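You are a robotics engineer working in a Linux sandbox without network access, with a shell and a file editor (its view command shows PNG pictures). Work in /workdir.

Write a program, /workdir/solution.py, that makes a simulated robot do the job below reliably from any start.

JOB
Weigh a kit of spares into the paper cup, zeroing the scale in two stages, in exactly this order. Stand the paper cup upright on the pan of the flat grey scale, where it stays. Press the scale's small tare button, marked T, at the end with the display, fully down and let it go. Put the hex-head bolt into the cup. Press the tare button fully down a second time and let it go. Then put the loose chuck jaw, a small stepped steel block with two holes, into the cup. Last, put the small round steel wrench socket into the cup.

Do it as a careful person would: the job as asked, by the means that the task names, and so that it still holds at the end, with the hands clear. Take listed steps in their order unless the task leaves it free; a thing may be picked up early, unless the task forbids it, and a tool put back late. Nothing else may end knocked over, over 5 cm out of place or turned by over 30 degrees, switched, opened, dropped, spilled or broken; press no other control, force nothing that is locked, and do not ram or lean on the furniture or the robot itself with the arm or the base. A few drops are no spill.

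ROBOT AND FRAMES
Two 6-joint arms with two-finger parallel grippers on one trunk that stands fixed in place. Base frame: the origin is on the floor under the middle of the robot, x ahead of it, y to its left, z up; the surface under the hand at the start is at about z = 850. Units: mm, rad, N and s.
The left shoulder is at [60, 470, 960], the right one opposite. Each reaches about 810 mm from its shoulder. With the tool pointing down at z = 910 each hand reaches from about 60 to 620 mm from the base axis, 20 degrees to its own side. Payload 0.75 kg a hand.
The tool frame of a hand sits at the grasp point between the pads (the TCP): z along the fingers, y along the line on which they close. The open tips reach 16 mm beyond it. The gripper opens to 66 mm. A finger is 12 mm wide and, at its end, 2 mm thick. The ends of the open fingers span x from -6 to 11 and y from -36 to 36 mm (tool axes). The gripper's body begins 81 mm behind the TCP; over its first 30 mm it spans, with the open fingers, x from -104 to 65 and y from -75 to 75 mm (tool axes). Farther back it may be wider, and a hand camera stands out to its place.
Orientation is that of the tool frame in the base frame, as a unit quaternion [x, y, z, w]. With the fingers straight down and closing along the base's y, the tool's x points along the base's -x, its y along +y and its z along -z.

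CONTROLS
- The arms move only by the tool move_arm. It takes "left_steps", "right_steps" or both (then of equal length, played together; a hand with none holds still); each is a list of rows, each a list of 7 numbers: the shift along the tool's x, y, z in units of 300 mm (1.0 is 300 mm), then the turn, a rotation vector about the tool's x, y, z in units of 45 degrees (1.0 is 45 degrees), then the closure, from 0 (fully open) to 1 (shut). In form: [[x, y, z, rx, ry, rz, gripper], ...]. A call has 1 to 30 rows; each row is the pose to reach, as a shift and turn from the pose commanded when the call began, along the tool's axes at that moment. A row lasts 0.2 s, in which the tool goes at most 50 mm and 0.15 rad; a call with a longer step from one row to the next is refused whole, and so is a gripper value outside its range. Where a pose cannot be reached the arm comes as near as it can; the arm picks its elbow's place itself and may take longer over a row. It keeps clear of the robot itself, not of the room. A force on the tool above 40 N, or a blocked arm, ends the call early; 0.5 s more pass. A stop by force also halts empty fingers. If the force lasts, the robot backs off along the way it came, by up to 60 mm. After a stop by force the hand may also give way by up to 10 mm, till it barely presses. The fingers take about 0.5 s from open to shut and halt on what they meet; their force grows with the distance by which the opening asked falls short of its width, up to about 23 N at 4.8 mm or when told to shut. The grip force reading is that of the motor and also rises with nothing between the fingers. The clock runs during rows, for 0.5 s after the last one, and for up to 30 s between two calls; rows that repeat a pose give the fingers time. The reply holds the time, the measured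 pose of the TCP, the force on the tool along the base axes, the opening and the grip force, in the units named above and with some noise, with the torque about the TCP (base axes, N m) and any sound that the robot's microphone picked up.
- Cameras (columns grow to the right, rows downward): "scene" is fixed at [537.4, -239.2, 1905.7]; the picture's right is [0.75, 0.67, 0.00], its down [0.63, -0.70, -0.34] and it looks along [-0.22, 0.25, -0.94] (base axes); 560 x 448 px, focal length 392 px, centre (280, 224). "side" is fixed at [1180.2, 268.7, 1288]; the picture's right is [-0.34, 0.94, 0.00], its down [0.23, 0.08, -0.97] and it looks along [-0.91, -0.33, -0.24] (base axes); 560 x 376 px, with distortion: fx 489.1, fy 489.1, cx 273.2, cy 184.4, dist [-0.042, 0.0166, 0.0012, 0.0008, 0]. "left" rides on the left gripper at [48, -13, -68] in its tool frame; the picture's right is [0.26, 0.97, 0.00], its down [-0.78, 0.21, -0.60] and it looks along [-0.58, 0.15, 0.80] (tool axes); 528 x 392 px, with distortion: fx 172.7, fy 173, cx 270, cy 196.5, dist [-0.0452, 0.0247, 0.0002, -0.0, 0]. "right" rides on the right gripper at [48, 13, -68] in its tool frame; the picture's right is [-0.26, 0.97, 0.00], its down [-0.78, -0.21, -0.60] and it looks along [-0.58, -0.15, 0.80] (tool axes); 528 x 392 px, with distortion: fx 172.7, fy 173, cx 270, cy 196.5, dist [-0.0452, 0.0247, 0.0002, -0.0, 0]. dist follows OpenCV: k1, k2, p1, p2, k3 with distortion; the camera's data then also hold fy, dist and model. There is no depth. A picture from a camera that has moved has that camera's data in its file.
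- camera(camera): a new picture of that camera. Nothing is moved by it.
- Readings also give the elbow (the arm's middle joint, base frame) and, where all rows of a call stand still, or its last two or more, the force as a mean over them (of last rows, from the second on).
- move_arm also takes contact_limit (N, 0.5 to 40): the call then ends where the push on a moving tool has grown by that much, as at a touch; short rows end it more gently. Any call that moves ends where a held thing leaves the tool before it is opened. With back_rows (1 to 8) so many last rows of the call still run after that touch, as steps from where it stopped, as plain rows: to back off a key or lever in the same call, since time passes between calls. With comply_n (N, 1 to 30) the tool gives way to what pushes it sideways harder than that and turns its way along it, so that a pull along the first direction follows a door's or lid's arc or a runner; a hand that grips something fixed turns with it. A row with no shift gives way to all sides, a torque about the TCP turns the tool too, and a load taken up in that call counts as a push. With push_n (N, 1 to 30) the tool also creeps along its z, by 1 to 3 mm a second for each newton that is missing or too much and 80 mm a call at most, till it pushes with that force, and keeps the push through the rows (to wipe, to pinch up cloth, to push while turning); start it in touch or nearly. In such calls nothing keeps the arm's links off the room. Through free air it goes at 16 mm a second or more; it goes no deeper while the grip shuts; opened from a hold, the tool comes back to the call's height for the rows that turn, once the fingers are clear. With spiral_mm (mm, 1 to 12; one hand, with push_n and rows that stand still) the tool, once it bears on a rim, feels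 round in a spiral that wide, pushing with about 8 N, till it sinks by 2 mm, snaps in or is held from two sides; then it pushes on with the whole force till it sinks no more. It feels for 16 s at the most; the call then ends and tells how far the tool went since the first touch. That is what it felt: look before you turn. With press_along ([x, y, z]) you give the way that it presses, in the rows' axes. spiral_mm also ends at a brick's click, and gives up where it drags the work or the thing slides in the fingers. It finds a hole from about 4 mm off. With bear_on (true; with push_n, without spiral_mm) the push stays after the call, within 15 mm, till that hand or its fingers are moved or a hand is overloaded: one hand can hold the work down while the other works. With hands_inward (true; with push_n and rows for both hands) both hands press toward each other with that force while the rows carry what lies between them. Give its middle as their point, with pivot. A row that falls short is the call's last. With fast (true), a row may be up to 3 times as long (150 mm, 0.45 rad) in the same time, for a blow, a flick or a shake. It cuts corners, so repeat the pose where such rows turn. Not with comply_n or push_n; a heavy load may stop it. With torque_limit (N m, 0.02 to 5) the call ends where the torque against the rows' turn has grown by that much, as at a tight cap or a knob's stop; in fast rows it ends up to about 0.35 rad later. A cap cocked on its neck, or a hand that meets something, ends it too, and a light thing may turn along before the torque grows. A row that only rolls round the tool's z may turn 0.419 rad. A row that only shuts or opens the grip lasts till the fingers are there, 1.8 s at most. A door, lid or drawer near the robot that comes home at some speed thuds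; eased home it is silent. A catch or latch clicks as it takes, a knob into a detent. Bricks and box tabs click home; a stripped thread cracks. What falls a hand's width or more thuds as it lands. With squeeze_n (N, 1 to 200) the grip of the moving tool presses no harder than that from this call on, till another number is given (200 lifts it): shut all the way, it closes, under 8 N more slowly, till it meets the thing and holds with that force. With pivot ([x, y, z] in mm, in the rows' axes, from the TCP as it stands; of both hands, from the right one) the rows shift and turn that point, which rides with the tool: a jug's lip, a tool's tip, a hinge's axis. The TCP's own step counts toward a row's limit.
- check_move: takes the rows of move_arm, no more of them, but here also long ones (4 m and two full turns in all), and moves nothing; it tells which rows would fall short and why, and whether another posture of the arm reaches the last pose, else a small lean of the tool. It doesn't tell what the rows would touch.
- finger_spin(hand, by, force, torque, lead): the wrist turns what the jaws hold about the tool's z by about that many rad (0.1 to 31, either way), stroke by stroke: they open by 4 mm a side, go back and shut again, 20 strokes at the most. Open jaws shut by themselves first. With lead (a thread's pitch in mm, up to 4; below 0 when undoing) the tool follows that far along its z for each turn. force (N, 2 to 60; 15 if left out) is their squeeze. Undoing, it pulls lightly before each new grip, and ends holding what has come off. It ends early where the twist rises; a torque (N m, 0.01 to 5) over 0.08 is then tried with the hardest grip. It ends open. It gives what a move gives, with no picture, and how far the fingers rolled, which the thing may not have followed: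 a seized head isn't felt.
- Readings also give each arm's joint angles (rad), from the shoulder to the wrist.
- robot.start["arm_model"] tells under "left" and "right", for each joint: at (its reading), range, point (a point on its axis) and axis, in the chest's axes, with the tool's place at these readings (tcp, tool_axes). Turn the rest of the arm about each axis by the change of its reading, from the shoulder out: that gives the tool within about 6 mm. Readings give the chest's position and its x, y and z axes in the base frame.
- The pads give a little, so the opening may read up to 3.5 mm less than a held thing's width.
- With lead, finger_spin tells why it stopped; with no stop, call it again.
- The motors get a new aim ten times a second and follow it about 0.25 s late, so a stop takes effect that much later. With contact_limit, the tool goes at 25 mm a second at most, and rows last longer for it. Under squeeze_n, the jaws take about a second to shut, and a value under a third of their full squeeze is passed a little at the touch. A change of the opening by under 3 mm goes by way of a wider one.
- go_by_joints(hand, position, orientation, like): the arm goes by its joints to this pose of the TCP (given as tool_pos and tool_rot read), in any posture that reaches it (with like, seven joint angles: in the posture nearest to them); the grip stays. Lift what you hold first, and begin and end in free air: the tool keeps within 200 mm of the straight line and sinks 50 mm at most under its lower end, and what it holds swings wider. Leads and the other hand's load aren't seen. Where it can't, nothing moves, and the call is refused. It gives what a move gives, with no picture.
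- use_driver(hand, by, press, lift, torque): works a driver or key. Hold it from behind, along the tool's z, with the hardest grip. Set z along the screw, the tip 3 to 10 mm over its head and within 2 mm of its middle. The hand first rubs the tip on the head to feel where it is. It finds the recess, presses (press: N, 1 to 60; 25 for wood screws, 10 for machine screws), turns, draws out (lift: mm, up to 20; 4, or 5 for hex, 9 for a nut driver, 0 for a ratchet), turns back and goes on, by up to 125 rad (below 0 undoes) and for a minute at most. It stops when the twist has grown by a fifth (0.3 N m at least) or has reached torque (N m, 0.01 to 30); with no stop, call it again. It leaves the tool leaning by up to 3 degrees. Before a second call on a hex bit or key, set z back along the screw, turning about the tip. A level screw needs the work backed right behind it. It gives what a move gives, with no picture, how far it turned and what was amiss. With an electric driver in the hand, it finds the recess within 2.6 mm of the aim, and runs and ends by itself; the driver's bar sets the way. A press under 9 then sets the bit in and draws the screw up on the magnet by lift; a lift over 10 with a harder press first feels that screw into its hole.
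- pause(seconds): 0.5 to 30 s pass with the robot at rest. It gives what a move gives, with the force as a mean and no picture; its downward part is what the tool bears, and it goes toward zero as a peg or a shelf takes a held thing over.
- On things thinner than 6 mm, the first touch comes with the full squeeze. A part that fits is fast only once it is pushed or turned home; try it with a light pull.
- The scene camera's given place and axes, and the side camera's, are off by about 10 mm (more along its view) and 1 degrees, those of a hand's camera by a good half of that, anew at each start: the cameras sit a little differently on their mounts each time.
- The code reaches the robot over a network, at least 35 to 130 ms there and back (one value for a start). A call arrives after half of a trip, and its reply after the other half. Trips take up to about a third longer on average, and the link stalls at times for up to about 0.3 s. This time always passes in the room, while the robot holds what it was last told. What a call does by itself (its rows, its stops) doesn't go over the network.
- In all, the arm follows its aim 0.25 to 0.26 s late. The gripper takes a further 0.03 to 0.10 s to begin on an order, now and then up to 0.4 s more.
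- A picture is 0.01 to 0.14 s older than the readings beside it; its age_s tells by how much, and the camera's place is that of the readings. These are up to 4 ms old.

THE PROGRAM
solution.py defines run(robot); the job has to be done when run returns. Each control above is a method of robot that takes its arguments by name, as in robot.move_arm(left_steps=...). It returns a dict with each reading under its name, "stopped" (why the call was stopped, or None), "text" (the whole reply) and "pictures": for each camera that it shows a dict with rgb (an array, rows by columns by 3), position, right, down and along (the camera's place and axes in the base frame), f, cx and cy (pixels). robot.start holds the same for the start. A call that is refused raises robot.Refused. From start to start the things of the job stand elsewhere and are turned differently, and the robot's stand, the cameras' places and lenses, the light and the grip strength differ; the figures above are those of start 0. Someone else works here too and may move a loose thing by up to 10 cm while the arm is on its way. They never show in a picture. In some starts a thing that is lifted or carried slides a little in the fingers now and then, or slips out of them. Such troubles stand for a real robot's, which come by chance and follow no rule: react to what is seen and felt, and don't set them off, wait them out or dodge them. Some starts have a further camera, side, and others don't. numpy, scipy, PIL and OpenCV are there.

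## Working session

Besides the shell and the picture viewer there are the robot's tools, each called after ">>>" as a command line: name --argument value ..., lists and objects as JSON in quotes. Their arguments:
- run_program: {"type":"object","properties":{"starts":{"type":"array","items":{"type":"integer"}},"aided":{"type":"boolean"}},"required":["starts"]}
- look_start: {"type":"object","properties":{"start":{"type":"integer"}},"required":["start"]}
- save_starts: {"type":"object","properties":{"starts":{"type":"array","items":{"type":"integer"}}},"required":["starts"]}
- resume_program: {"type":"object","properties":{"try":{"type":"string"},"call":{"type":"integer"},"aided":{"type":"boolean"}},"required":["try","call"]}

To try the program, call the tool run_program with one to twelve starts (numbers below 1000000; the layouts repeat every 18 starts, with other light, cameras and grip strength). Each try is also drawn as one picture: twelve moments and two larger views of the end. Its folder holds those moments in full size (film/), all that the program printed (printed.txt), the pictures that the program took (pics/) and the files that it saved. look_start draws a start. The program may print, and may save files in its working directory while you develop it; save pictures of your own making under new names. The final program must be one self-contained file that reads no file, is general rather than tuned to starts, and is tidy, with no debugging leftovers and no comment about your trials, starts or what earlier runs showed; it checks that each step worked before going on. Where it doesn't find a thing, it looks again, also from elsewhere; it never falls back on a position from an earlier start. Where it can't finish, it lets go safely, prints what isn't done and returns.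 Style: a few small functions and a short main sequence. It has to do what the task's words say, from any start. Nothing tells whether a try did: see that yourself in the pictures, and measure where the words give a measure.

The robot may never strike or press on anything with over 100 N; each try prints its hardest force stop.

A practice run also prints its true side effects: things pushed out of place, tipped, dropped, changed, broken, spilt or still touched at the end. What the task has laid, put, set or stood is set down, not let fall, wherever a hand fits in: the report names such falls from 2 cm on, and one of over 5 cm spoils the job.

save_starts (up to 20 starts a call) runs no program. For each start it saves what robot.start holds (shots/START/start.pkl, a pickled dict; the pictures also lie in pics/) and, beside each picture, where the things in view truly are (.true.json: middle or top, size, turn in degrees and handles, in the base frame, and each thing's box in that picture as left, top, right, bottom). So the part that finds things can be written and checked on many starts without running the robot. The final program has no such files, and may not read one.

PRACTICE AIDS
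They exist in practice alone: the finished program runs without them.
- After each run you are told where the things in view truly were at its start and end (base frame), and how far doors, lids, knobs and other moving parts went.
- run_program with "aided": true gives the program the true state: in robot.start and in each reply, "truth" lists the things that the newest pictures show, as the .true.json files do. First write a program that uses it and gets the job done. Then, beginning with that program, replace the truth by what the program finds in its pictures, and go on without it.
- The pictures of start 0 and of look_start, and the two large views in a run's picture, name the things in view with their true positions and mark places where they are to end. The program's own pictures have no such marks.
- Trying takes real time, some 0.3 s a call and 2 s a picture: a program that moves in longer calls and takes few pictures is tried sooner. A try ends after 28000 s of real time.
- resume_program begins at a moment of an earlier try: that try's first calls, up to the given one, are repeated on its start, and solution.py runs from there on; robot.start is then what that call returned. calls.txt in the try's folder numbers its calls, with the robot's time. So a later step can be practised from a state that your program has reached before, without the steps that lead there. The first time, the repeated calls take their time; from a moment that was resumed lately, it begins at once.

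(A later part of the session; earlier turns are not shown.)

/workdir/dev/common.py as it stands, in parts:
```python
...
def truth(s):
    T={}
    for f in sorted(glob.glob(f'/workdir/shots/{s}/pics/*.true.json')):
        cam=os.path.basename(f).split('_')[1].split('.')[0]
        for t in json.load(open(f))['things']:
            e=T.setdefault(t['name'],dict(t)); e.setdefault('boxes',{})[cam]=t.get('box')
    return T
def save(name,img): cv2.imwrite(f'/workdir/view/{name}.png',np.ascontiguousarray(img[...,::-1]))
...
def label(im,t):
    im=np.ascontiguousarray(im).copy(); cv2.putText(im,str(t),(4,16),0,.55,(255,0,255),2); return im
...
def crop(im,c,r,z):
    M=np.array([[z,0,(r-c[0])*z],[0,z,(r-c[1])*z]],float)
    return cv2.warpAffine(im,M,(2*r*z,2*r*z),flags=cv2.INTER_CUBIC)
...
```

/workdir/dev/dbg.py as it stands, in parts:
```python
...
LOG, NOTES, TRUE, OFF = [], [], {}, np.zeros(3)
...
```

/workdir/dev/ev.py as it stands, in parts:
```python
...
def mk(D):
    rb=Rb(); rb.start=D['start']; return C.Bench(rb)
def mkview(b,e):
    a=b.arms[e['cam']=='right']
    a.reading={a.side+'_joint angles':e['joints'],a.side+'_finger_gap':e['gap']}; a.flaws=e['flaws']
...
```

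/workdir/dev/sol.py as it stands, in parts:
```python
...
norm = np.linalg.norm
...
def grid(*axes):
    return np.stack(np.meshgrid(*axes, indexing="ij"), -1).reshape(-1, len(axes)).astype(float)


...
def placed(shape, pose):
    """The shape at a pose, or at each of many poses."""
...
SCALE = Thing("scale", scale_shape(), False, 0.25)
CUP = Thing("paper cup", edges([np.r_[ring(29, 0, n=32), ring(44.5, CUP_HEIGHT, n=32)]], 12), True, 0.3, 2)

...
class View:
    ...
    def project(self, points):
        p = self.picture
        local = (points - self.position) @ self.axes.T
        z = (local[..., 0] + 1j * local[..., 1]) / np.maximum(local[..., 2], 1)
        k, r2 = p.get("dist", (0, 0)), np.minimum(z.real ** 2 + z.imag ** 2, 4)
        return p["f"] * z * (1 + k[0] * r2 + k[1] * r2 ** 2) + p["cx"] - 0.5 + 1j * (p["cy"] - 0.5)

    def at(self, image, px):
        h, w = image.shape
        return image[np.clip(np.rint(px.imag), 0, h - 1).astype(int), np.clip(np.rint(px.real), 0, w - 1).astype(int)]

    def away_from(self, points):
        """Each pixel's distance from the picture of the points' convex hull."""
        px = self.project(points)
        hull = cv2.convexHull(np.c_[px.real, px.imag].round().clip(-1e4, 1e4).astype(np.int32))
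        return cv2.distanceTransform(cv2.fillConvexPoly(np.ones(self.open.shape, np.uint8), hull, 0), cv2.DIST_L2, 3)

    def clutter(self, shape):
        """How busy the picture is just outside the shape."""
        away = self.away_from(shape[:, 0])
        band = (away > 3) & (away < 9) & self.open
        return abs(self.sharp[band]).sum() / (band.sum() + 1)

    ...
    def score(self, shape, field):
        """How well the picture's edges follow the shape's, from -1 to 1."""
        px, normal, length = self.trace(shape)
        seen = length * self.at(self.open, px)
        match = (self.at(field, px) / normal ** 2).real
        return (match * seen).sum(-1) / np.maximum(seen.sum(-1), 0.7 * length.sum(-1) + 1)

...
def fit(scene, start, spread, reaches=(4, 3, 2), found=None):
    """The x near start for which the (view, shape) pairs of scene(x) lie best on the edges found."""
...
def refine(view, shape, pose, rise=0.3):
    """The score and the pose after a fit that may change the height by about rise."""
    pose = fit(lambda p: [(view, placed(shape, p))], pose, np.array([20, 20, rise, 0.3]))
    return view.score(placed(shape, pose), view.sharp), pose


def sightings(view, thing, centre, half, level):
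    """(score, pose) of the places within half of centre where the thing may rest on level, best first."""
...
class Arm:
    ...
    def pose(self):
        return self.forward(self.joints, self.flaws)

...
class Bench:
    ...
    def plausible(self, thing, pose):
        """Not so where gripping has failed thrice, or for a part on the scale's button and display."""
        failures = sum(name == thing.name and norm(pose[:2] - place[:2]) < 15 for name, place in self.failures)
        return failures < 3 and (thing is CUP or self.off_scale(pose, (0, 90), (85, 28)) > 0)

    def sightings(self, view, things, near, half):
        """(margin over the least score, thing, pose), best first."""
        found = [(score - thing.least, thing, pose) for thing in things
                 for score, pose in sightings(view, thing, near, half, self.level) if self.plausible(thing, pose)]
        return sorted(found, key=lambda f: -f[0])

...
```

```bash
cd /workdir; sed -n 344,470p dev/sol.py; cat dev/ov.py dev/ev.py dev/ev2.py dev/show.py dev/common.py; ls runs shots; nproc
```

```text
        self.reading = self.robot.move_arm(**{f"{self.side}_steps": rows}, **options)
        if self.load and self.gap < 0.4 * self.load.width:
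            self.load = None
            raise Missed

    def move(self, tips, axes, step=35):
        """Shifts the command by what is missing; returns how far off the fingertips still are."""
        here, now = self.pose()
        shift = Rot.from_quat(self.reading[f"{self.side}_tool_rot"]).inv().apply(tips - here)
        spin = Rot.from_matrix(now.T @ axes).as_rotvec()
        n = int(1 + max(norm(shift) / step, norm(spin) / 0.12))
        rows = [[*(shift * t / 300), *(spin * t * 4 / np.pi), self.closure] for t in np.arange(1, n + 1) / n]
        self.play(rows[:30], pivot=TIPS.tolist())
        return norm(self.pose()[0] - tips)

    def reach(self, tips, axes, within=6, step=35):
        return any(self.move(tips, axes, step) < within for _ in range(3))

    def lower(self, tips, axes, heights):
        """Comes down in stages, since the soft joints overshoot long moves; False if something is in the way."""
        for height in (*heights, 0):
            off = self.move(tips + height * UP, axes, 15)
        return off < 3 or self.move(tips, axes) < 8

    def rise(self, height):
        tips = self.pose()[0]
        if tips[2] < height - 8:
            tips[2] = height
            self.reach(tips, self.upright(tips), 12)

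    def grip(self, gap, load=None, ease=0):
        """Works the fingers, to hold load from now on; ease (mm) unburdens their tips without lifting them."""
        self.closure, self.load = float(np.clip(1 - gap / 66, 0, 1)), load
        self.play([[0, 0, -ease / 300, 0, 0, 0, self.closure]] * 2)

    def withdraw(self):
        """Backs out of whatever the fingers are at, and opens them only then."""
        tips, axes = self.pose()
        if tips[2] < RIM + 20:
            self.reach(tips + 30 * UP - 50 * axes[:, 2], axes, 15, 15)
        self.closure = 0.0

    def park(self):
        spot = self.shoulder + (200, -45 * self.sign, 180)
        if norm(self.pose()[0] - spot) > 50:
            self.rise(CLEAR)
            self.move(spot, self.attitude(spot))

    def aim(self, view, flaws):
        """Gives a view of the hand's camera the place that it has with these flaws."""
        tips, axes = self.forward(view.joints, flaws)
        axes = axes @ Rot.from_rotvec(flaws[10:]).as_matrix()
        view.position, view.axes = tips + axes @ self.lens, self.lens_axes @ axes.T
        return view

    def look(self):
        """A view from the hand, with the fingers masked."""
        self.reading = self.robot.pause(seconds=0.5)
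        view = View(self.robot.camera(camera=self.side)["pictures"][self.side])
        view.joints = self.joints
        self.aim(view, self.flaws)
        tips, axes = self.pose()
        finger = np.r_[FINGER[1:3], FINGER[[0, 3]] * (2.4, 3.5, 3.5)] + (0, self.gap / 2, 0)
        for sign in (1, -1):
            view.open &= view.away_from(tips + finger * (1, sign, 1) @ axes.T) > 4
        return view

    def look_at(self, point, distance, twist=0, lean=0):
        axes = self.attitude(point, twist, max(lean, self.lean_for(point, distance)))
        self.move(point - distance * axes[:, 2], axes)
        view = self.look()
        view.target = point
        return view

    def calibrate(self, scale):
        """Fits the flaws so that views from several postures all show the scale at its pose."""
        shape, start, views, found = placed(SCALE.shape, scale), self.flaws, [], []
        spread = np.r_[0.007, 0.004, 0.004, 0.004, 0.012, 0.006, 0.012, 10, 10, 2, 0.0024, 0.0024, 0.0024]
        for distance, twist, lean in ((260, 0, 0), (190, 60, 0), (190, -60, 0), (240, 0, 35), (150, 0, 0)):
            view = self.look_at(scale[:3] + 18 * UP, distance, twist, lean)
            half = (90, 60, 60, 25, 25)[len(views)]
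            poses = scale + grid(span(half, 4), span(half, 4), span(15, 15), span(0.18, 0.03))
            score, pose = refine(view, SCALE.shape, rank(view, SCALE.shape, poses)[0], 20)
            if score > 0.4:
                views.append(view)
                found.append(view.snap(placed(SCALE.shape, pose), 3))
                self.flaws = fit(lambda flaws: [(self.aim(v, flaws), shape) for v in views], start, spread, found=found)
        return len(views) >= 3


# ---------------------------------------------------------------- the bench

class Bench:
    """The two arms and what they know of the things before them."""

    def __init__(self, robot):
        self.robot, self.arms = robot, (Arm(robot, "left"), Arm(robot, "right"))
        self.scale = self.cup = None  # poses; the cup's once it stands on the pan
        self.views, self.failures = [], []

    def off_scale(self, points, middle=(0, 0), half=(85, 110)):
        """How far the points lie outside the scale, or a rectangle on it, seen from above."""
        local = (points[..., :2] - self.scale[:2]) @ turn(UP, np.degrees(self.scale[3]))[:2, :2]
        return (abs(local - middle) - half).max(-1)

    def level(self, points):
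        return np.where(self.off_scale(points) < 0, PAN, BENCH)

    def park(self, but=None):
        for arm in self.arms:
            if arm is not but:
                arm.park()

    def arm_for(self, point):
        """The arm that has the point near, and best on its own side of the pan; the other one is parked."""
        side = np.sign(point[1] - on(self.scale, PAN_MIDDLE)[1])
        arm = min(self.arms, key=lambda a: norm(point[:3] - a.shoulder) + 120 * (a.sign != side))
        self.park(arm)
        return arm

    def plausible(self, thing, pose):
        """Not so where gripping has failed thrice, or for a part on the scale's button and display."""
        failures = sum(name == thing.name and norm(pose[:2] - place[:2]) < 15 for name, place in self.failures)
        return failures < 3 and (thing is CUP or self.off_scale(pose, (0, 90), (85, 28)) > 0)

    def sightings(self, view, things, near, half):
        """(margin over the least score, thing, pose), best first."""
from ev import *
def draw(v,shape,r=70,z=3,col=(255,0,0)):
    px,n,d=v.trace(shape); c=px.mean()
    im=crop((255*(v.picture['rgb']/255)**.7).astype('u1'),(c.real,c.imag),r,z)
    for q in px[d>0]: cv2.circle(im,(int(round((q.real-c.real+r)*z)),int(round((q.imag-c.imag+r)*z))),1,col,-1)
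    return im
if __name__=='__main__':
    ims=[]
    for arg in sys.argv[1:]:
        run,i,n,*k=arg.split(':'); n=[k for k in NAMES if n in k][0]; th=NAMES[n]
        if k: th={'socket':C.SOCKET,'spare chuck jaw':C.JAW}[n][int(k[0])]
        D=LOG(run); e=D['log'][int(i)]; b=mk(D); off=D['log'][5]['off']
        b.scale=np.r_[np.add(D['log'][0]['truth']['parts scale']['centre'],off)[:2],850,0]
        a,v=mkview(b,e); true=np.add(e['truth'][n]['centre'],off); true[2]=e['truth'][n]['foot_top_z'][0]
        s,p=C.sightings(v,th,true,30,b.level)[0]; sh=C.placed(th.shape,p)
        print(arg,round(s,2),'raw %.2f clutter %.2f'%(v.score(sh,v.sharp),v.clutter(sh)),p[:3]-true,'free z %.2f'%C.refine(v,th.shape,p,20)[0],C.refine(v,th.shape,p,20)[1][:3]-true)
        ims.append(label(draw(v,sh,*((105,2) if th is C.CUP else (42,5))),f'{i} {s:.2f}'))
    save('a',grid(ims,3))
from show import *
import sol as C, sys, importlib
from multiprocessing import Pool
NAMES={'paper cup':C.CUP,'bolt':C.BOLT[0],'spare chuck jaw':C.JAW[0],'socket':C.SOCKET[0]}
class Rb: pass
def mk(D):
    rb=Rb(); rb.start=D['start']; return C.Bench(rb)
def mkview(b,e):
    a=b.arms[e['cam']=='right']
    a.reading={a.side+'_joint angles':e['joints'],a.side+'_finger_gap':e['gap']}; a.flaws=e['flaws']
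    a.robot.pause=lambda seconds:a.reading; a.robot.camera=lambda camera:{'pictures':{a.side:e['pic']}}; return a,a.look()
def one(args):
    run,i=args
    D=LOG(run); e=D['log'][i]; b=mk(D); off=e['off']
    b.scale=np.r_[np.add(D['log'][0]['truth']['parts scale']['centre'],off)[:2],850,0]
    a,v=mkview(b,e); tips,ax=a.pose(); h=tips[2]-850; c=tips+ax[:,2]*h/-ax[2,2]; out=[]
    if e['gap']<60 or h<90: return out
    for n,th in NAMES.items():
        t=e['truth'][n]; true=np.add(t['centre'],off)
        for s,p in C.sightings(v,th,c,200,b.level):
            sh=C.placed(th.shape,p); aw=v.away_from(sh[:,0]); band=abs(v.sharp[(aw>3)&(aw<9)&v.open])
            if not len(band): continue
            d=np.linalg.norm(p[:2]-true[:2]); 
            if np.linalg.norm(p[:2]-C.on(b.scale,C.BUTTON)[:2])<25: continue
            out.append((run,i,n,d,v.score(sh,v.sharp),band.mean(),np.median(band),np.linalg.norm(v.position-p[:3]),*(p[:2]-off[:2])))
    return out
if __name__=='__main__':
    jobs=[(r,i) for r in sys.argv[2:] for i,e in enumerate(LOG(r)['log']) if i>10 and e['cam']!='scene']
    with Pool(2) as P: R=sum(P.map(one,jobs),[])
    pickle.dump(R,open(sys.argv[1],'wb')); print(len(jobs),len(R))
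import pickle,sys,numpy as np,collections
from show import LOG
R=sum([pickle.load(open(f,'rb')) for f in sys.argv[1:]],[])
np.set_printoptions(suppress=True,linewidth=220,precision=2)
T={r:[e['truth'] for e in LOG(r)['log']] for r in {r[0] for r in R}}
for name,f in (('mean',lambda r:r[4]-r[5]),('0.7mean',lambda r:r[4]-.7*r[5]),('median',lambda r:r[4]-r[6])):
  print(name)
  for n in ('paper cup','bolt','spare chuck jaw','socket'):
    H=collections.defaultdict(lambda:-1);F=collections.defaultdict(lambda:(-1,))
    for r in R:
        if r[2]!=n: continue
        t=T[r[0]][r[1]]; sc=t['parts scale']['centre']
        if n!='paper cup' and abs(r[8]-sc[0])<90 and 60<r[9]-sc[1]<120: continue
        if r[3]<22:
            if r[7]<340 and (n=='paper cup' or t[n]['foot_top_z'][0]==850): H[r[:2]]=max(H[r[:2]],f(r))
        elif r[3]>40: F[r[:2]]=max(F[r[:2]],(round(f(r),2),r[0][-2:],r[1],int(r[8]),int(r[9])))
    h=np.array(sorted(H.values())); print(' ',n[-6:],h[:9],'false',' '.join('%.2f/%s/%d/%d,%d'%x for x in sorted(F.values())[::-1][:5]))
from common import *
import sys
def LOG(run): return pickle.load(open(f'/workdir/runs/{run}/log.pkl','rb'))
if __name__=='__main__':
    L=LOG(sys.argv[1])['log']; ims=[]
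    for i in sys.argv[2:]:
        im=(255*(L[int(i)]['pic']['rgb']/255)**.7).astype('u1'); ims.append(label(im,i))
    save('a',grid(ims,3))
import json,pickle,numpy as np,cv2,glob,os
def load(s): return pickle.load(open(f'/workdir/shots/{s}/start.pkl','rb'))
def truth(s):
    T={}
    for f in sorted(glob.glob(f'/workdir/shots/{s}/pics/*.true.json')):
        cam=os.path.basename(f).split('_')[1].split('.')[0]
        for t in json.load(open(f))['things']:
            e=T.setdefault(t['name'],dict(t)); e.setdefault('boxes',{})[cam]=t.get('box')
    return T
def save(name,img): cv2.imwrite(f'/workdir/view/{name}.png',np.ascontiguousarray(img[...,::-1]))
def grid(ims,n):
    h=max(i.shape[0] for i in ims); w=max(i.shape[1] for i in ims)
    o=np.zeros((h*((len(ims)+n-1)//n),w*n,3),np.uint8)
    for k,i in enumerate(ims): o[k//n*h:k//n*h+i.shape[0],k%n*w:k%n*w+i.shape[1]]=i
    return o
def label(im,t):
    im=np.ascontiguousarray(im).copy(); cv2.putText(im,str(t),(4,16),0,.55,(255,0,255),2); return im
from scipy.spatial.transform import Rotation as Rot
def proj(p,X):
    X=np.asarray(X,float); d=X-p['position']
    x,y,z=d@p['right'],d@p['down'],d@p['along']
    x,y=x/z,y/z; k=p.get('dist',np.zeros(5)); r=x*x+y*y; s=1+k[0]*r+k[1]*r*r+k[4]*r**3
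    u=x*s+2*k[2]*x*y+k[3]*(r+2*x*x); v=y*s+k[2]*(r+2*y*y)+2*k[3]*x*y
    return np.stack([p['f']*u+p['cx'],p.get('fy',p['f'])*v+p['cy']],-1)
def crop(im,c,r,z):
    M=np.array([[z,0,(r-c[0])*z],[0,z,(r-c[1])*z]],float)
    return cv2.warpAffine(im,M,(2*r*z,2*r*z),flags=cv2.INTER_CUBIC)
def ortho(p,c,half,z,res=1):
    g=np.arange(-half,half,res); X,Y=np.meshgrid(c[0]+g,c[1]+g,indexing='ij')
    uv=proj(p,np.stack([X,Y,np.full_like(X,z)],-1)).astype('f4')
    return cv2.remap(p['rgb'],uv[...,0],uv[...,1],cv2.INTER_CUBIC)
np.set_printoptions(suppress=True,linewidth=200,precision=2)
def overlay(v,shapes,c=None,r=50,z=4):
    P=[v.trace(s) for s in shapes]
    if c is None: c=P[0][0].mean()
    im=crop(v.picture['rgb'],(c.real,c.imag),r,z)
    for px,n,d in P:
        for q in px[d]: cv2.circle(im,(int(round((q.real-c.real+r)*z)),int(round((q.imag-c.imag+r)*z))),1,(255,0,0),-1)
    return im
runs:
002_start0
003_start0
003_start3
003_start5
004_start17
005_start0
005_start2
006_start0
007_start2
007_start6
008_start19
008_start20
009_start21
009_start22
010_start23
010_start24
010_start25
010_start26
010_start27
010_start28
011_start29
011_start30
011_start43
012_start31
012_start32
012_start33
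012_start34
012_start35
012_start36
012_start37
012_start38
012_start47

shots:
0
1
10
11
12
13
14
15
16
17
18
19
2
3
4
5
6
7
8
9
2
```

```bash
cd /workdir; sed -n 305,345p dev/sol.py; python3 dev/s.py 012_start38 012_start47; cat start0/pics/000_scene.true.json 2>/dev/null | head -c 3000; ls start0/pics shots/2/pics
```

```text
        view = View(picture)
        view.position = np.array([48, -13 * self.sign, -68]) - TIPS
        view.axes = np.array([right, np.cross(along, right), along])
        finger = FINGER + (0, self.gap / 2 + 0.5, 0)
        shape = lines([finger, finger * (1, -1, 1)], 2)
        shift = rank(view, shape, grid(span(14, 1.5), span(14, 1.5), span(16, 2), 0))[0]
        shift = fit(lambda p: [(view, placed(shape, p))], shift, np.array([20, 20, 20, 1e-4]), (3, 2))
        self.lens, self.lens_axes = view.position - shift[:3], view.axes

    def forward(self, joints, flaws):
        m, axes, shift = self.model, np.eye(3), self.chest + flaws[7:10]
        turns = Rot.from_rotvec(np.array(m["axis"]) * (joints + flaws[:7] - m["at"])[:, None]).as_matrix()
        for point, joint in zip(np.array(m["point"]), turns):
            shift, axes = shift + axes @ (point - joint @ point), axes @ joint
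        tool = axes @ np.transpose(m["tool_axes"])
        return shift + axes @ m["tcp"] + tool @ TIPS, tool

    def pose(self):
        return self.forward(self.joints, self.flaws)

    def outward(self, point):
        return unit((point - self.shoulder) * (1, 1, 0))

    def attitude(self, point, twist=0, lean=0):
        """Fingers down, twisted about the vertical and then leaning away from the shoulder (degrees)."""
        x, y, _ = self.outward(point)
        return turn((y, -x, 0), lean) @ turn(UP, np.degrees(np.arctan2(y, x)) + twist) @ np.diag([-1, 1, -1])

    def lean_for(self, point, back=0):
        """The least lean with which the fingers easily come to within back of the point."""
        for lean in range(70):
            if norm(point - (HAND + back) * self.attitude(point, 0, lean)[:, 2] - self.shoulder) < STRETCH:
                break
        return lean

    def upright(self, point):
        return self.attitude(point, 0, self.lean_for(point))

    def play(self, rows, **options):
        self.reading = self.robot.move_arm(**{f"{self.side}_steps": rows}, **options)
        if self.load and self.gap < 0.4 * self.load.width:
012_start38 S:.36(F.27[617. -211.]) SURVEY 0 23:.55 24:.25 MISSED in carry_cup #79 25:.46 26:.20 MISSED in carry_cup #86 27:.45 28:.23 MISSED in carry_cup #93 29:.48 30:.54 31:.50 32:.52 33:none(F-.01[308. -26.]) 34:none(F.12[454. -216.]) SURVEY 0 47:.54 48:none(F.14[453. -218.]) 49:none(F.05[319. 194.]) SURVEY 1 62:.43 63:none(F.05[383. -251.]) 64:none(F-.00[459. 442.]) SURVEY -1 77:none(F.23[724. -408.]) 78:none(F-.01[607. 305.]) 79:.51 real 747 cpu 101 

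012_start47 S:.76 SURVEY 0 23:.65 24:.63 g2.0 <cup 393,8,924 t0> 25:.69 STAN| panel0.85[-2 -3 2] g0.0 click PRES| 27:.45 !reach#114 28:.64 g8.6 <olt 390,6,1035 t17> 29:.51 g0.0 !reach#140 !reach#141 !reach#142 <cup 392,5,924 t0> <olt 392,5,890 t24> 30:.33 PUT_| panel0.83[-2 -4 4] g0.0 click PRES| 32:.64 33:.63 g20.3 <jaw 392,8,1040 t14> 34:.44 g0.0 !reach#190 !reach#191 !reach#192 <olt 390,3,889 t27> <jaw 387,-1,913 t28> 35:.38 PUT_| 36:.25 37:none(F.16[455. 482.]) SURVEY 0 50:.27(F.18[207. -99.]) SURVEY 1 63:.39 SURVEY -1 76:.15(F.18[206. -104.]) 77:none(F.12[375. -57.]) 78:none(F.11[709. -277.]) real 1017 cpu 158 

shots/2/pics:
000_left.json
000_left.png
000_left.true.json
000_right.json
000_right.png
000_right.true.json
000_scene.json
000_scene.png
000_scene.true.json
000_side.json
000_side.png
000_side.true.json

start0/pics:
000_left.json
000_left.png
000_right.json
000_right.png
000_scene.json
000_scene.png
000_side.json
000_side.png
```

View /workdir/start0/pics/000_scene.png

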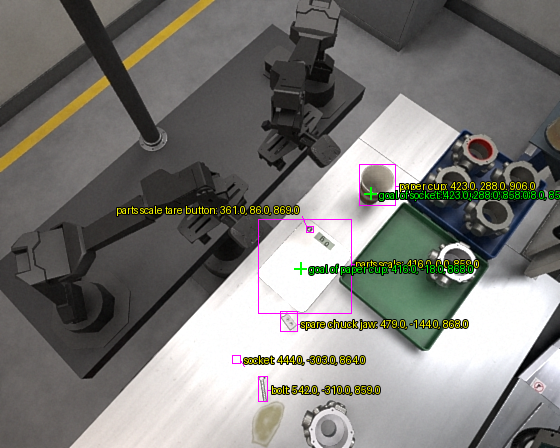

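```bash
cd /workdir/dev; python3 ov.py 012_start38:23:cup 012_start38:24:cup 012_start38:26:cup 012_start47:36:socket 012_start47:50:socket 012_start47:76:socket 012_start47:30:cup 012_start47:35:cup 012_start47:27:bolt; python3 - <<E
from common import *
T=truth(2)
for k,t in T.items(): print(k,{a:b for a,b in t.items() if a!='boxes'})
E
```

```text
012_start38:23:cup 0.55 raw 0.78 clutter 0.32 [ 7.84 -3.72  0.16] free z 0.85 [ 2.13  3.28 11.29]
012_start38:24:cup 0.26 raw 0.54 clutter 0.40 [ 6.43 -4.62  0.17] free z 0.67 [3.28 1.8  8.48]
012_start38:26:cup 0.21 raw 0.49 clutter 0.40 [ 5.87 -4.56  0.28] free z 0.69 [3.63 1.24 7.81]
012_start47:36:socket 0.2 raw 0.48 clutter 0.39 [-5.05  2.33  0.01] free z 0.53 [-8.74 -0.74 29.82]
012_start47:50:socket 0.27 raw 0.54 clutter 0.38 [-5.52  1.19  0.01] free z 0.55 [-8.82 -1.83 30.34]
012_start47:76:socket 0.2 raw 0.45 clutter 0.36 [-6.62  1.06  0.  ] free z 0.51 [-8.52 -0.75 24.46]
012_start47:30:cup 0.36 raw 0.58 clutter 0.32 [1.29 2.22 0.05] free z 0.58 [2.46 1.79 1.97]
012_start47:35:cup 0.35 raw 0.55 clutter 0.28 [-1.49 -0.44 -0.01] free z 0.54 [-1.53 -1.92  7.65]
012_start47:27:bolt 0.47 raw 0.51 clutter 0.06 [-3.94 -4.1  -0.  ] free z 0.51 [-4.08 -4.18  0.44]
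paper cup {'name': 'paper cup', 'centre': [378.0, 148.0, 906.0], 'size': [90.0, 88.0, 112.0], 'yaw': 12.0, 'tilt': 0, 'foot_top_z': [850.0, 962.0], 'box': [24, 66, 139, 137]}
parts scale pan {'name': 'parts scale pan', 'top': [450.0, -157.0, 868.0], 'size': [146.0, 140.0], 'yaw': 180.0}
parts scale tare button {'name': 'parts scale tare button', 'centre': [395.0, -53.0, 869.0], 'handles': [[395.0, -53.0, 871.0]], 'moves': 'slides', 'axis': [0.0, 0.0, -1.0], 'now': -0.0, 'shut_open': [0.0, 2.0], 'box': [-22, 63, -2, 79]}
bolt {'name': 'bolt', 'centre': [447.0, -325.0, 859.0], 'size': [58.0, 20.0, 17.0], 'yaw': -156.0, 'tilt': 0, 'foot_top_z': [850.0, 867.0]}
spare chuck jaw {'name': 'spare chuck jaw', 'centre': [323.0, -260.0, 868.0], 'size': [50.0, 21.0, 36.0], 'yaw': -104.0, 'tilt': 0, 'foot_top_z': [850.0, 886.0]}
socket {'name': 'socket', 'centre': [371.0, -335.0, 864.0], 'size': [26.0, 23.0, 28.0], 'yaw': -131.0, 'tilt': 0, 'foot_top_z': [850.0, 878.0]}
parts scale {'name': 'parts scale', 'centre': [450.0, -139.0, 859.0], 'size': [170.0, 220.0, 18.0], 'yaw': 180.0, 'tilt': 0, 'foot_top_z': [850.0, 868.0], 'box': [-25, 48, 49, 133]}
red-marked casting {'name': 'red-marked casting', 'centre': [614.0, 425.0, 898.0], 'size': [127.0, 127.0, 88.0], 'yaw': -92.0, 'tilt': 0, 'foot_top_z': [854.0, 942.0], 'box': [210, 198, 259, 243]}
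```

View /workdir/view/a.png

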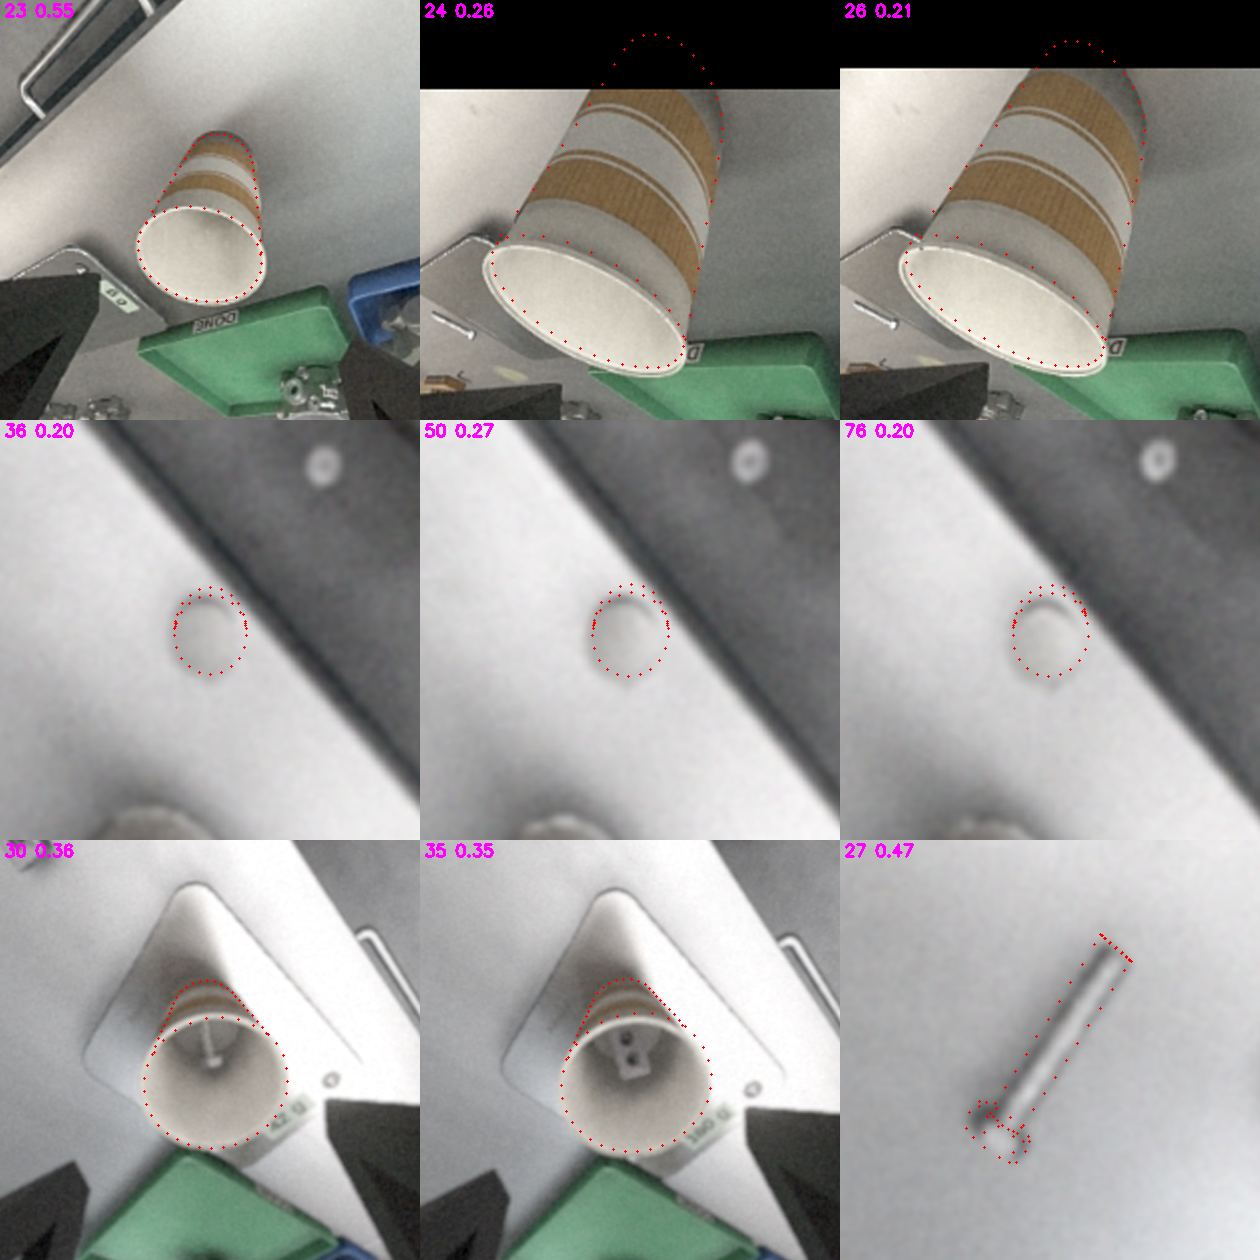

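```bash
cd /workdir/dev; cat > sk.py <<'E'
from ov import *
# all views in which a thing is near the picture's middle
name=[k for k in NAMES if sys.argv[1] in k][0]; th=NAMES[name]
ims=[]
for run in sys.argv[2:]:
    D=LOG(run); b=mk(D); off=D['log'][5]['off']
    b.scale=np.r_[np.add(D['log'][0]['truth']['parts scale']['centre'],off)[:2],850,0]
    for i,e in enumerate(D['log']):
        if e['cam'] not in('left','right') or i<11: continue
        t=e['truth'][name]
        if t['foot_top_z'][0]!=850: continue
        true=np.add(t['centre'],off); true[2]=850
        d=np.linalg.norm(e['position']-true)
        if d>380: continue
        a,v=mkview(b,e); px=v.project(true+[0,0,10])
        if not(20<px.real<508 and 20<px.imag<372) or not v.at(v.open,px): continue
        S=C.sightings(v,th,true,20,b.level)
        s,p=S[0] if S else (0,np.r_[true,0]); sh=C.placed(th.shape,p)
        ang=np.degrees(np.arccos((e['position']-true)[2]/d))
        im=crop((255*(v.picture['rgb']/255)**.7).astype('u1'),(px.real,px.imag),25,4)
        im=label(im,f'{run[-2:]}:{i} {s:.2f} r{v.score(sh,v.sharp):.2f}'); cv2.putText(im,f'd{d:.0f} a{ang:.0f}',(4,192),0,.55,(255,0,255),2)
        ims.append(im)
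print(len(ims)); save('a',grid(ims[:42],7))
E
python3 sk.py socket 012_start47 012_start31 012_start32 012_start33 012_start34
```

```text
54
```

View /workdir/view/a.png

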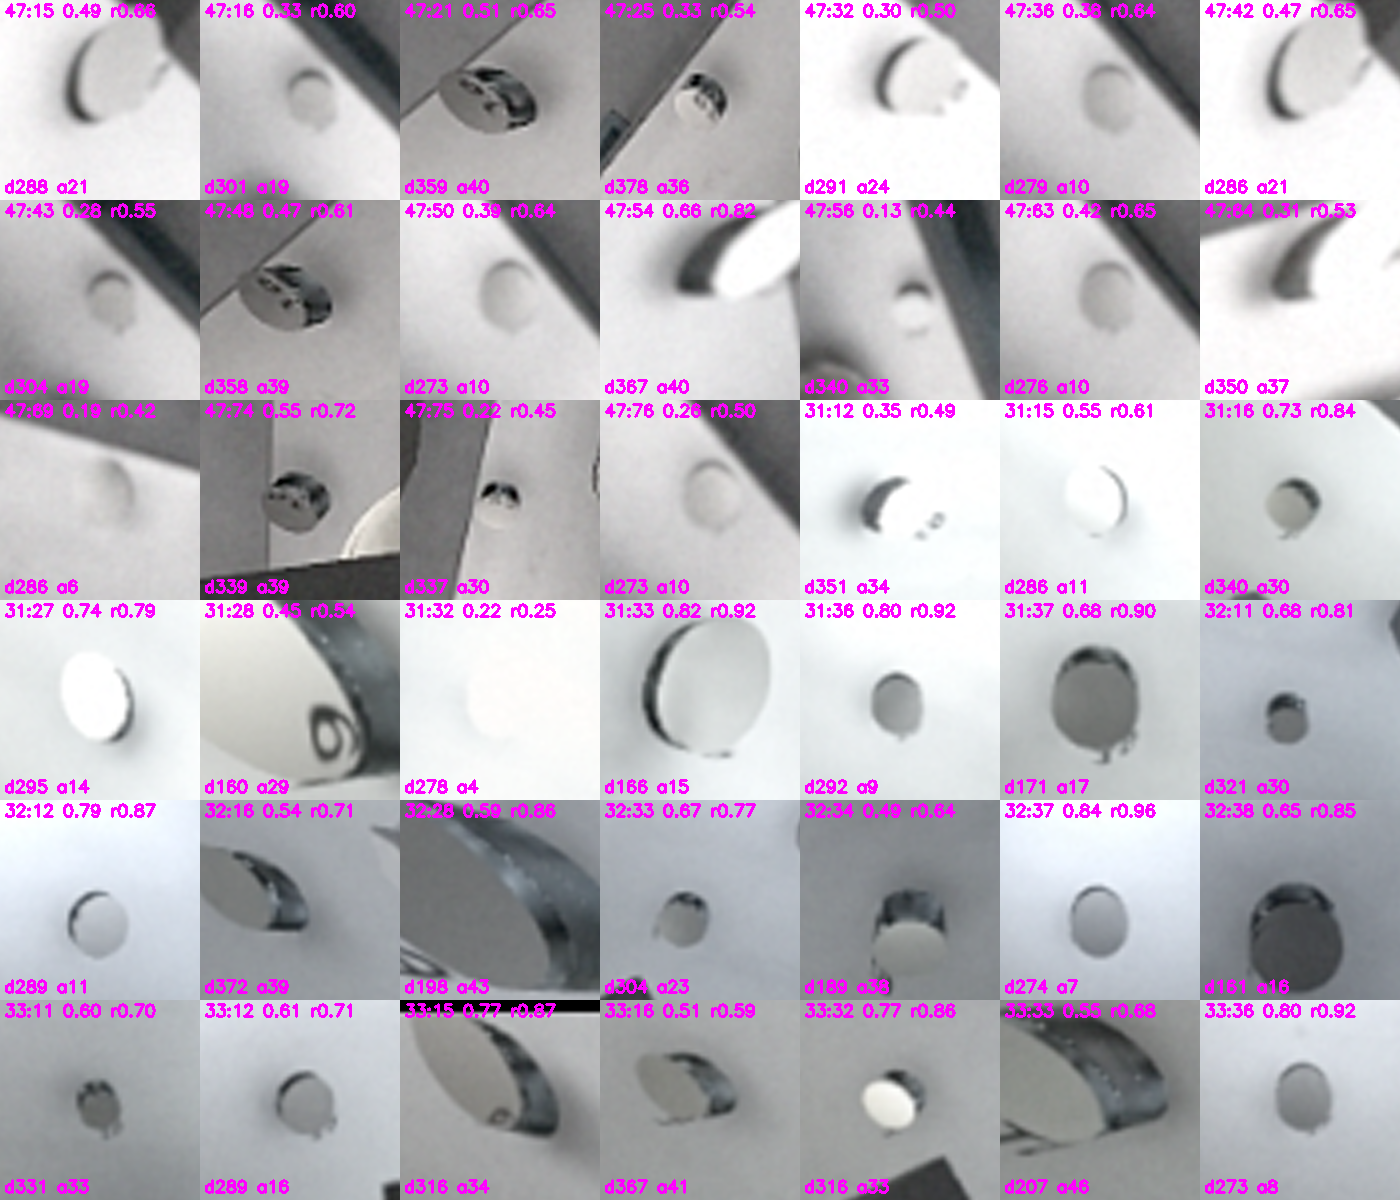

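```bash
cd /workdir/dev; cat > cupfit.py <<'E'
from ov import *
name='paper cup'; th=C.CUP
def shape(r0,r1,h): 
    s=C.CUP.shape.copy()
    z=s[:,0,2]/112; r=np.linalg.norm(s[:,0,:2],axis=1); k=((r0+(r1-r0)*z)/(29+15.5*z))
    s[:,0,:2]*=k[:,None]; s[:,0,2]*=h/112
    return s
def one(run):
    out=[]
    D=LOG(run); b=mk(D); off=D['log'][5]['off']
    b.scale=np.r_[np.add(D['log'][0]['truth']['parts scale']['centre'],off)[:2],850,0]
    for i,e in enumerate(D['log']):
        if e['cam'] not in('left','right') or i<23 or i>40: continue
        t=e['truth'][name]
        if t['tilt']>1 or t['foot_top_z'][0]>870: continue
        true=np.add(t['centre'],off); true[2]=t['foot_top_z'][0]
        d=np.linalg.norm(e['position']-true-[0,0,112])
        if d>300: continue
        a,v=mkview(b,e); px=v.project(true+[0,0,100])
        if not(120<px.real<408 and 40<px.imag<300): continue
        S=C.sightings(v,th,true,20,b.level)
        if not S: continue
        s,p=S[0]; sf,pf=C.refine(v,th.shape,p,20); sf,pf=C.refine(v,th.shape,pf,20)
        x=C.fit(lambda x:[(v,C.placed(shape(*x[2:]),np.r_[x[:2],true[2],0]))],np.r_[pf[:2],29,44.5,112],np.array([20,20,5,5,10.]),(5,4,3,2))
        sx=v.score(C.placed(shape(*x[2:]),np.r_[x[:2],true[2],0]),v.sharp)
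        ang=np.degrees(np.arccos((e['position']-true-[0,0,112])[2]/d))
        out.append((int(run[-2:]),i,d,ang,v.score(C.placed(th.shape,p),v.sharp),sf,pf[2]-true[2],sx,*x[2:],v.clutter(C.placed(th.shape,pf))))
    return out
with Pool(2) as P: R=np.array(sum(P.map(one,[os.path.basename(d) for d in sorted(glob.glob('../runs/012*')+glob.glob('../runs/010*'))]),[]))
R=R[np.argsort(R[:,2])]
for r in R[::2]: print('%d:%d d%.0f a%.0f fixed %.2f free %.2f dz %.1f | %.2f r0 %.1f r1 %.1f h %.1f cl %.2f'%tuple(r))
print(np.median(R,0))
E
python3 cupfit.py
```

```text
27:25 d120 a27 fixed 0.96 free 0.97 dz 2.7 | 0.96 r0 29.0 r1 45.2 h 113.2 cl 0.48
33:38 d122 a24 fixed 0.73 free 0.74 dz 1.5 | 0.74 r0 29.0 r1 44.8 h 112.6 cl 0.24
33:34 d124 a23 fixed 0.75 free 0.74 dz 1.1 | 0.76 r0 29.0 r1 44.7 h 112.4 cl 0.25
25:30 d128 a26 fixed 0.90 free 0.85 dz 2.7 | 0.90 r0 29.0 r1 45.1 h 113.1 cl 0.38
36:40 d130 a24 fixed 0.76 free 0.80 dz 4.4 | 0.80 r0 29.0 r1 45.5 h 113.8 cl 0.34
36:36 d132 a25 fixed 0.78 free 0.82 dz 5.4 | 0.84 r0 29.0 r1 45.7 h 114.1 cl 0.41
32:39 d133 a28 fixed 0.83 free 0.82 dz 3.5 | 0.85 r0 29.0 r1 46.5 h 109.1 cl 0.32
37:29 d133 a36 fixed 0.84 free 0.86 dz 2.4 | 0.86 r0 31.2 r1 46.5 h 109.4 cl 0.36
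23:34 d134 a23 fixed 0.80 free 0.82 dz 2.0 | 0.84 r0 29.0 r1 45.0 h 112.7 cl 0.25
24:34 d136 a19 fixed 0.71 free 0.73 dz 2.8 | 0.74 r0 29.0 r1 45.1 h 113.0 cl 0.24
31:29 d136 a33 fixed 0.80 free 0.81 dz 2.4 | 0.83 r0 31.4 r1 47.3 h 107.3 cl 0.34
26:34 d137 a24 fixed 0.85 free 0.88 dz 2.3 | 0.88 r0 29.0 r1 45.1 h 112.9 cl 0.36
31:38 d137 a31 fixed 0.82 free 0.79 dz 2.3 | 0.85 r0 31.6 r1 46.8 h 106.8 cl 0.34
35:36 d138 a26 fixed 0.80 free 0.81 dz 2.4 | 0.82 r0 29.0 r1 45.0 h 112.9 cl 0.25
24:38 d139 a20 fixed 0.67 free 0.71 dz 3.4 | 0.71 r0 29.0 r1 45.3 h 113.1 cl 0.22
34:29 d141 a25 fixed 0.82 free 0.86 dz 3.1 | 0.91 r0 29.0 r1 45.2 h 113.1 cl 0.41
34:34 d141 a25 fixed 0.80 free 0.88 dz 0.8 | 0.88 r0 29.0 r1 44.6 h 112.1 cl 0.45
31:34 d142 a31 fixed 0.78 free 0.73 dz 2.6 | 0.79 r0 30.8 r1 46.8 h 107.8 cl 0.35
28:34 d143 a25 fixed 0.74 free 0.78 dz 2.2 | 0.78 r0 29.0 r1 45.0 h 112.8 cl 0.32
24:29 d143 a18 fixed 0.76 free 0.82 dz 4.0 | 0.82 r0 29.0 r1 45.4 h 113.3 cl 0.24
38:28 d167 a64 fixed 0.54 free 0.62 dz 8.1 | 0.66 r0 31.5 r1 47.0 h 116.1 cl 0.20
31:35 d171 a28 fixed 0.82 free 0.82 dz 1.5 | 0.82 r0 28.2 r1 44.4 h 114.1 cl 0.47
32:24 d172 a38 fixed 0.91 free 0.86 dz 6.9 | 0.90 r0 30.8 r1 47.4 h 111.2 cl 0.35
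36:24 d175 a40 fixed 0.72 free 0.76 dz 8.8 | 0.78 r0 29.8 r1 44.8 h 118.9 cl 0.21
34:24 d181 a42 fixed 0.78 free 0.78 dz 8.3 | 0.79 r0 27.9 r1 44.8 h 119.6 cl 0.33
24:31 d181 a86 fixed 0.72 free 0.75 dz 3.9 | 0.78 r0 30.5 r1 46.2 h 115.3 cl 0.49
31:24 d183 a35 fixed 0.81 free 0.86 dz 5.4 | 0.88 r0 30.5 r1 48.3 h 106.5 cl 0.34
28:27 d187 a83 fixed 0.60 free 0.57 dz 3.2 | 0.65 r0 30.1 r1 45.1 h 114.5 cl 0.32
27:32 d191 a44 fixed 0.86 free 0.80 dz 2.4 | 0.89 r0 35.1 r1 48.1 h 101.1 cl 0.51
33:39 d200 a29 fixed 0.83 free 0.86 dz -0.2 | 0.83 r0 29.3 r1 45.0 h 109.8 cl 0.37
33:30 d202 a28 fixed 0.80 free 0.82 dz -1.1 | 0.82 r0 29.0 r1 44.6 h 110.5 cl 0.42
24:30 d204 a22 fixed 0.74 free 0.75 dz 2.5 | 0.72 r0 27.3 r1 44.5 h 113.9 cl 0.42
34:35 d205 a23 fixed 0.78 free 0.81 dz 3.9 | 0.82 r0 27.7 r1 46.5 h 107.8 cl 0.47
34:39 d208 a23 fixed 0.86 free 0.81 dz 2.1 | 0.87 r0 26.9 r1 45.6 h 108.8 cl 0.53
23:27 d209 a83 fixed 0.57 free 0.59 dz 1.1 | 0.56 r0 30.0 r1 45.8 h 112.6 cl 0.36
35:33 d212 a84 fixed 0.63 free 0.67 dz 3.0 | 0.67 r0 29.6 r1 46.6 h 114.5 cl 0.38
25:27 d213 a84 fixed 0.57 free 0.62 dz 4.0 | 0.59 r0 29.3 r1 47.6 h 115.4 cl 0.36
33:31 d214 a83 fixed 0.71 free 0.69 dz 2.1 | 0.66 r0 29.8 r1 45.7 h 113.6 cl 0.41
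35:37 d215 a28 fixed 0.73 free 0.71 dz 0.7 | 0.74 r0 29.6 r1 45.2 h 109.9 cl 0.34
37:35 d216 a36 fixed 0.83 free 0.81 dz 4.3 | 0.85 r0 33.0 r1 47.1 h 106.2 cl 0.46
27:31 d217 a29 fixed 0.78 free 0.85 dz 2.9 | 0.80 r0 31.2 r1 46.1 h 107.1 cl 0.57
24:39 d217 a23 fixed 0.73 free 0.74 dz 0.9 | 0.80 r0 28.0 r1 47.3 h 104.9 cl 0.38
47:35 d218 a31 fixed 0.55 free 0.57 dz 7.2 | 0.59 r0 30.0 r1 48.3 h 105.1 cl 0.28
32:40 d221 a32 fixed 0.86 free 0.82 dz 1.0 | 0.83 r0 32.2 r1 47.0 h 102.6 cl 0.44
23:35 d222 a26 fixed 0.81 free 0.80 dz 0.1 | 0.81 r0 27.2 r1 44.0 h 114.1 cl 0.43
25:26 d223 a28 fixed 0.82 free 0.85 dz 4.7 | 0.81 r0 29.2 r1 46.9 h 107.5 cl 0.49
31:30 d224 a34 fixed 0.82 free 0.84 dz 1.5 | 0.82 r0 33.2 r1 47.8 h 99.2 cl 0.49
31:39 d225 a33 fixed 0.85 free 0.78 dz 1.7 | 0.78 r0 31.3 r1 47.1 h 102.5 cl 0.50
37:32 d226 a52 fixed 0.59 free 0.55 dz 2.0 | 0.56 r0 29.1 r1 47.2 h 107.7 cl 0.39
32:31 d228 a30 fixed 0.90 free 0.92 dz 5.2 | 0.91 r0 32.9 r1 48.0 h 101.5 cl 0.42
28:35 d233 a27 fixed 0.73 free 0.74 dz -1.2 | 0.71 r0 27.5 r1 44.5 h 111.6 cl 0.36
28:31 d235 a29 fixed 0.75 free 0.76 dz -0.5 | 0.76 r0 28.2 r1 45.2 h 109.3 cl 0.35
32:30 d236 a31 fixed 0.28 free 0.24 dz -43.0 | 0.82 r0 30.5 r1 52.3 h 116.2 cl 0.15
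26:26 d239 a27 fixed 0.89 free 0.88 dz 0.0 | 0.87 r0 28.6 r1 45.1 h 110.1 cl 0.52
35:25 d251 a48 fixed 0.79 free 0.79 dz 5.9 | 0.79 r0 27.5 r1 44.7 h 116.2 cl 0.18
31:25 d252 a47 fixed 0.77 free 0.78 dz 0.1 | 0.76 r0 26.0 r1 45.0 h 112.8 cl 0.29
33:25 d253 a47 fixed 0.80 free 0.79 dz 7.0 | 0.80 r0 27.9 r1 44.3 h 116.3 cl 0.13
24:25 d253 a47 fixed 0.85 free 0.87 dz 7.3 | 0.84 r0 28.9 r1 44.8 h 115.4 cl 0.17
32:23 d257 a44 fixed 0.88 free 0.87 dz 11.2 | 0.90 r0 28.6 r1 45.1 h 118.1 cl 0.31
32:25 d260 a45 fixed 0.84 free 0.81 dz 3.2 | 0.86 r0 30.0 r1 47.0 h 106.4 cl 0.28
24:23 d261 a46 fixed 0.80 free 0.85 dz 12.8 | 0.81 r0 29.6 r1 45.4 h 116.6 cl 0.26
33:23 d266 a46 fixed 0.81 free 0.83 dz 8.0 | 0.82 r0 27.9 r1 44.6 h 116.9 cl 0.29
36:23 d267 a46 fixed 0.80 free 0.82 dz 9.4 | 0.83 r0 29.5 r1 45.1 h 115.9 cl 0.19
35:34 d268 a57 fixed 0.71 free 0.63 dz 6.4 | 0.67 r0 29.0 r1 45.9 h 115.1 cl 0.31
31:23 d269 a46 fixed 0.78 free 0.82 dz 7.5 | 0.83 r0 27.7 r1 44.9 h 116.8 cl 0.23
47:23 d274 a47 fixed 0.87 free 0.89 dz 8.0 | 0.89 r0 28.6 r1 44.6 h 116.3 cl 0.24
33:32 d278 a61 fixed 0.31 free 0.31 dz 7.6 | 0.35 r0 30.1 r1 46.6 h 115.6 cl 0.36
38:29 d290 a54 fixed 0.73 free 0.79 dz 11.1 | 0.79 r0 29.2 r1 46.8 h 116.8 cl 0.29
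27:28 d293 a66 fixed 0.73 free 0.72 dz 7.0 | 0.72 r0 29.4 r1 47.1 h 115.3 cl 0.56
28:28 d294 a62 fixed 0.46 free 0.41 dz 7.0 | 0.42 r0 31.3 r1 47.2 h 114.5 cl 0.37
[ 32.    30.   211.19  31.73   0.8    0.81   3.12   0.82  29.01  45.62 112.81   0.35]
```

```bash
cd /workdir/dev; sed -i 's/np.r_\[ring(29, 0, n=32), ring(44.5, CUP_HEIGHT, n=32)\]/np.r_[ring(29.5, 0, n=32), ring(45.6, 114.5, n=32)]/' sol.py; grep -n "^CUP = " sol.py
cat > ev3.py <<'E'
from ev import *
def one(run):
  D=LOG(run); b=mk(D); off=D['log'][5]['off']; out=[]
  b.scale=np.r_[np.add(D['log'][0]['truth']['parts scale']['centre'],off)[:2],850,0]
  for i,e in enumerate(D['log'][:50]):
    if i<11 or e['cam']=='scene' or e['gap']<60: continue
    a,v=mkview(b,e); tips,ax=a.pose(); h=tips[2]-850; c=tips+ax[:,2]*h/-ax[2,2]
    for n,th in NAMES.items():
        t=e['truth'][n]; true=np.add(t['centre'],off)
        if h<90 and (n=='paper cup'): continue
        if n!='paper cup' and t['foot_top_z'][0]>860 and i%2: continue
        for s,p in C.sightings(v,th,c,(200 if i<23 else 130 if h>90 else 60),b.level):
            if not b.plausible(th,p): continue
            sh=C.placed(th.shape,p); aw=v.away_from(sh[:,0]); m=(aw>3)&(aw<9)&v.open; band=abs(v.sharp[m])
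            if not len(band): continue
            d=np.linalg.norm(p[:2]-true[:2])
            if n!='paper cup' and t['foot_top_z'][0]>860: d=999
            px=v.project(sh[:,0]).mean(); yy,xx=np.nonzero(m); sec=((np.angle(xx+1j*yy-px)+np.pi)/(2*np.pi)*7.999).astype(int)
            sm=np.array([band[sec==k].mean() if (sec==k).any() else band.mean() for k in range(8)])
            out.append(dict(run=run,i=i,n=n,d=d,raw=v.score(sh,v.sharp),mean=band.mean(),q=np.percentile(band,[25,40,50,60]),sec=np.sort(sm),dist=np.linalg.norm(v.position-p[:3]),xy=p[:2]-off[:2],h=h,off=np.linalg.norm(p[:2]-c[:2]),px=px))
  return out
if __name__=='__main__':
    with Pool(2) as P: R=sum(P.map(one,sys.argv[2:],1),[])
    pickle.dump(R,open(sys.argv[1],'wb')); print(len(R))
E
time OMP_NUM_THREADS=1 python3 ev3.py r3.pkl $(cd ../runs; ls -d 012* 010* 009*)
```

```text
137:CUP = Thing("paper cup", edges([np.r_[ring(29.5, 0, n=32), ring(45.6, 114.5, n=32)]], 12), True, 0.3, 2)
Still running in the background as job /tmp/bash_jobs.1000/9c51d6362684 (pid 3936).
```

```bash
cd /workdir/dev; cat /tmp/bash_jobs.1000/9c51d6362684/{stdout,stderr}; cat /tmp/bash_jobs.1000/9c51d6362684/rc; ls -la r3.pkl; ps aux --sort=-%cpu | head -5 | cut -c1-160
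```

```text
137:CUP = Thing("paper cup", edges([np.r_[ring(29.5, 0, n=32), ring(45.6, 114.5, n=32)]], 12), True, 0.3, 2)
15416

real	22m27.468s
user	41m2.263s
sys	0m2.525s
0
-rw-r--r-- 1 agent agent 5636075 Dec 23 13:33 r3.pkl
USER       PID %CPU %MEM    VSZ   RSS TTY      STAT START   TIME COMMAND
root      2401  0.3  0.0      0     0 ?        I    10:25   0:45 [kdamond.0]
root         1  0.3  0.3  65664 13264 ?        S<Ll 07:22   1:10 /process_api --firecracker-init --addr 0.0.0.0:2024 --max-ws-buffer-size 32768 --block-local-co
root        43  0.0  0.0      0     0 ?        SN   07:22   0:03 [khugepaged]
```

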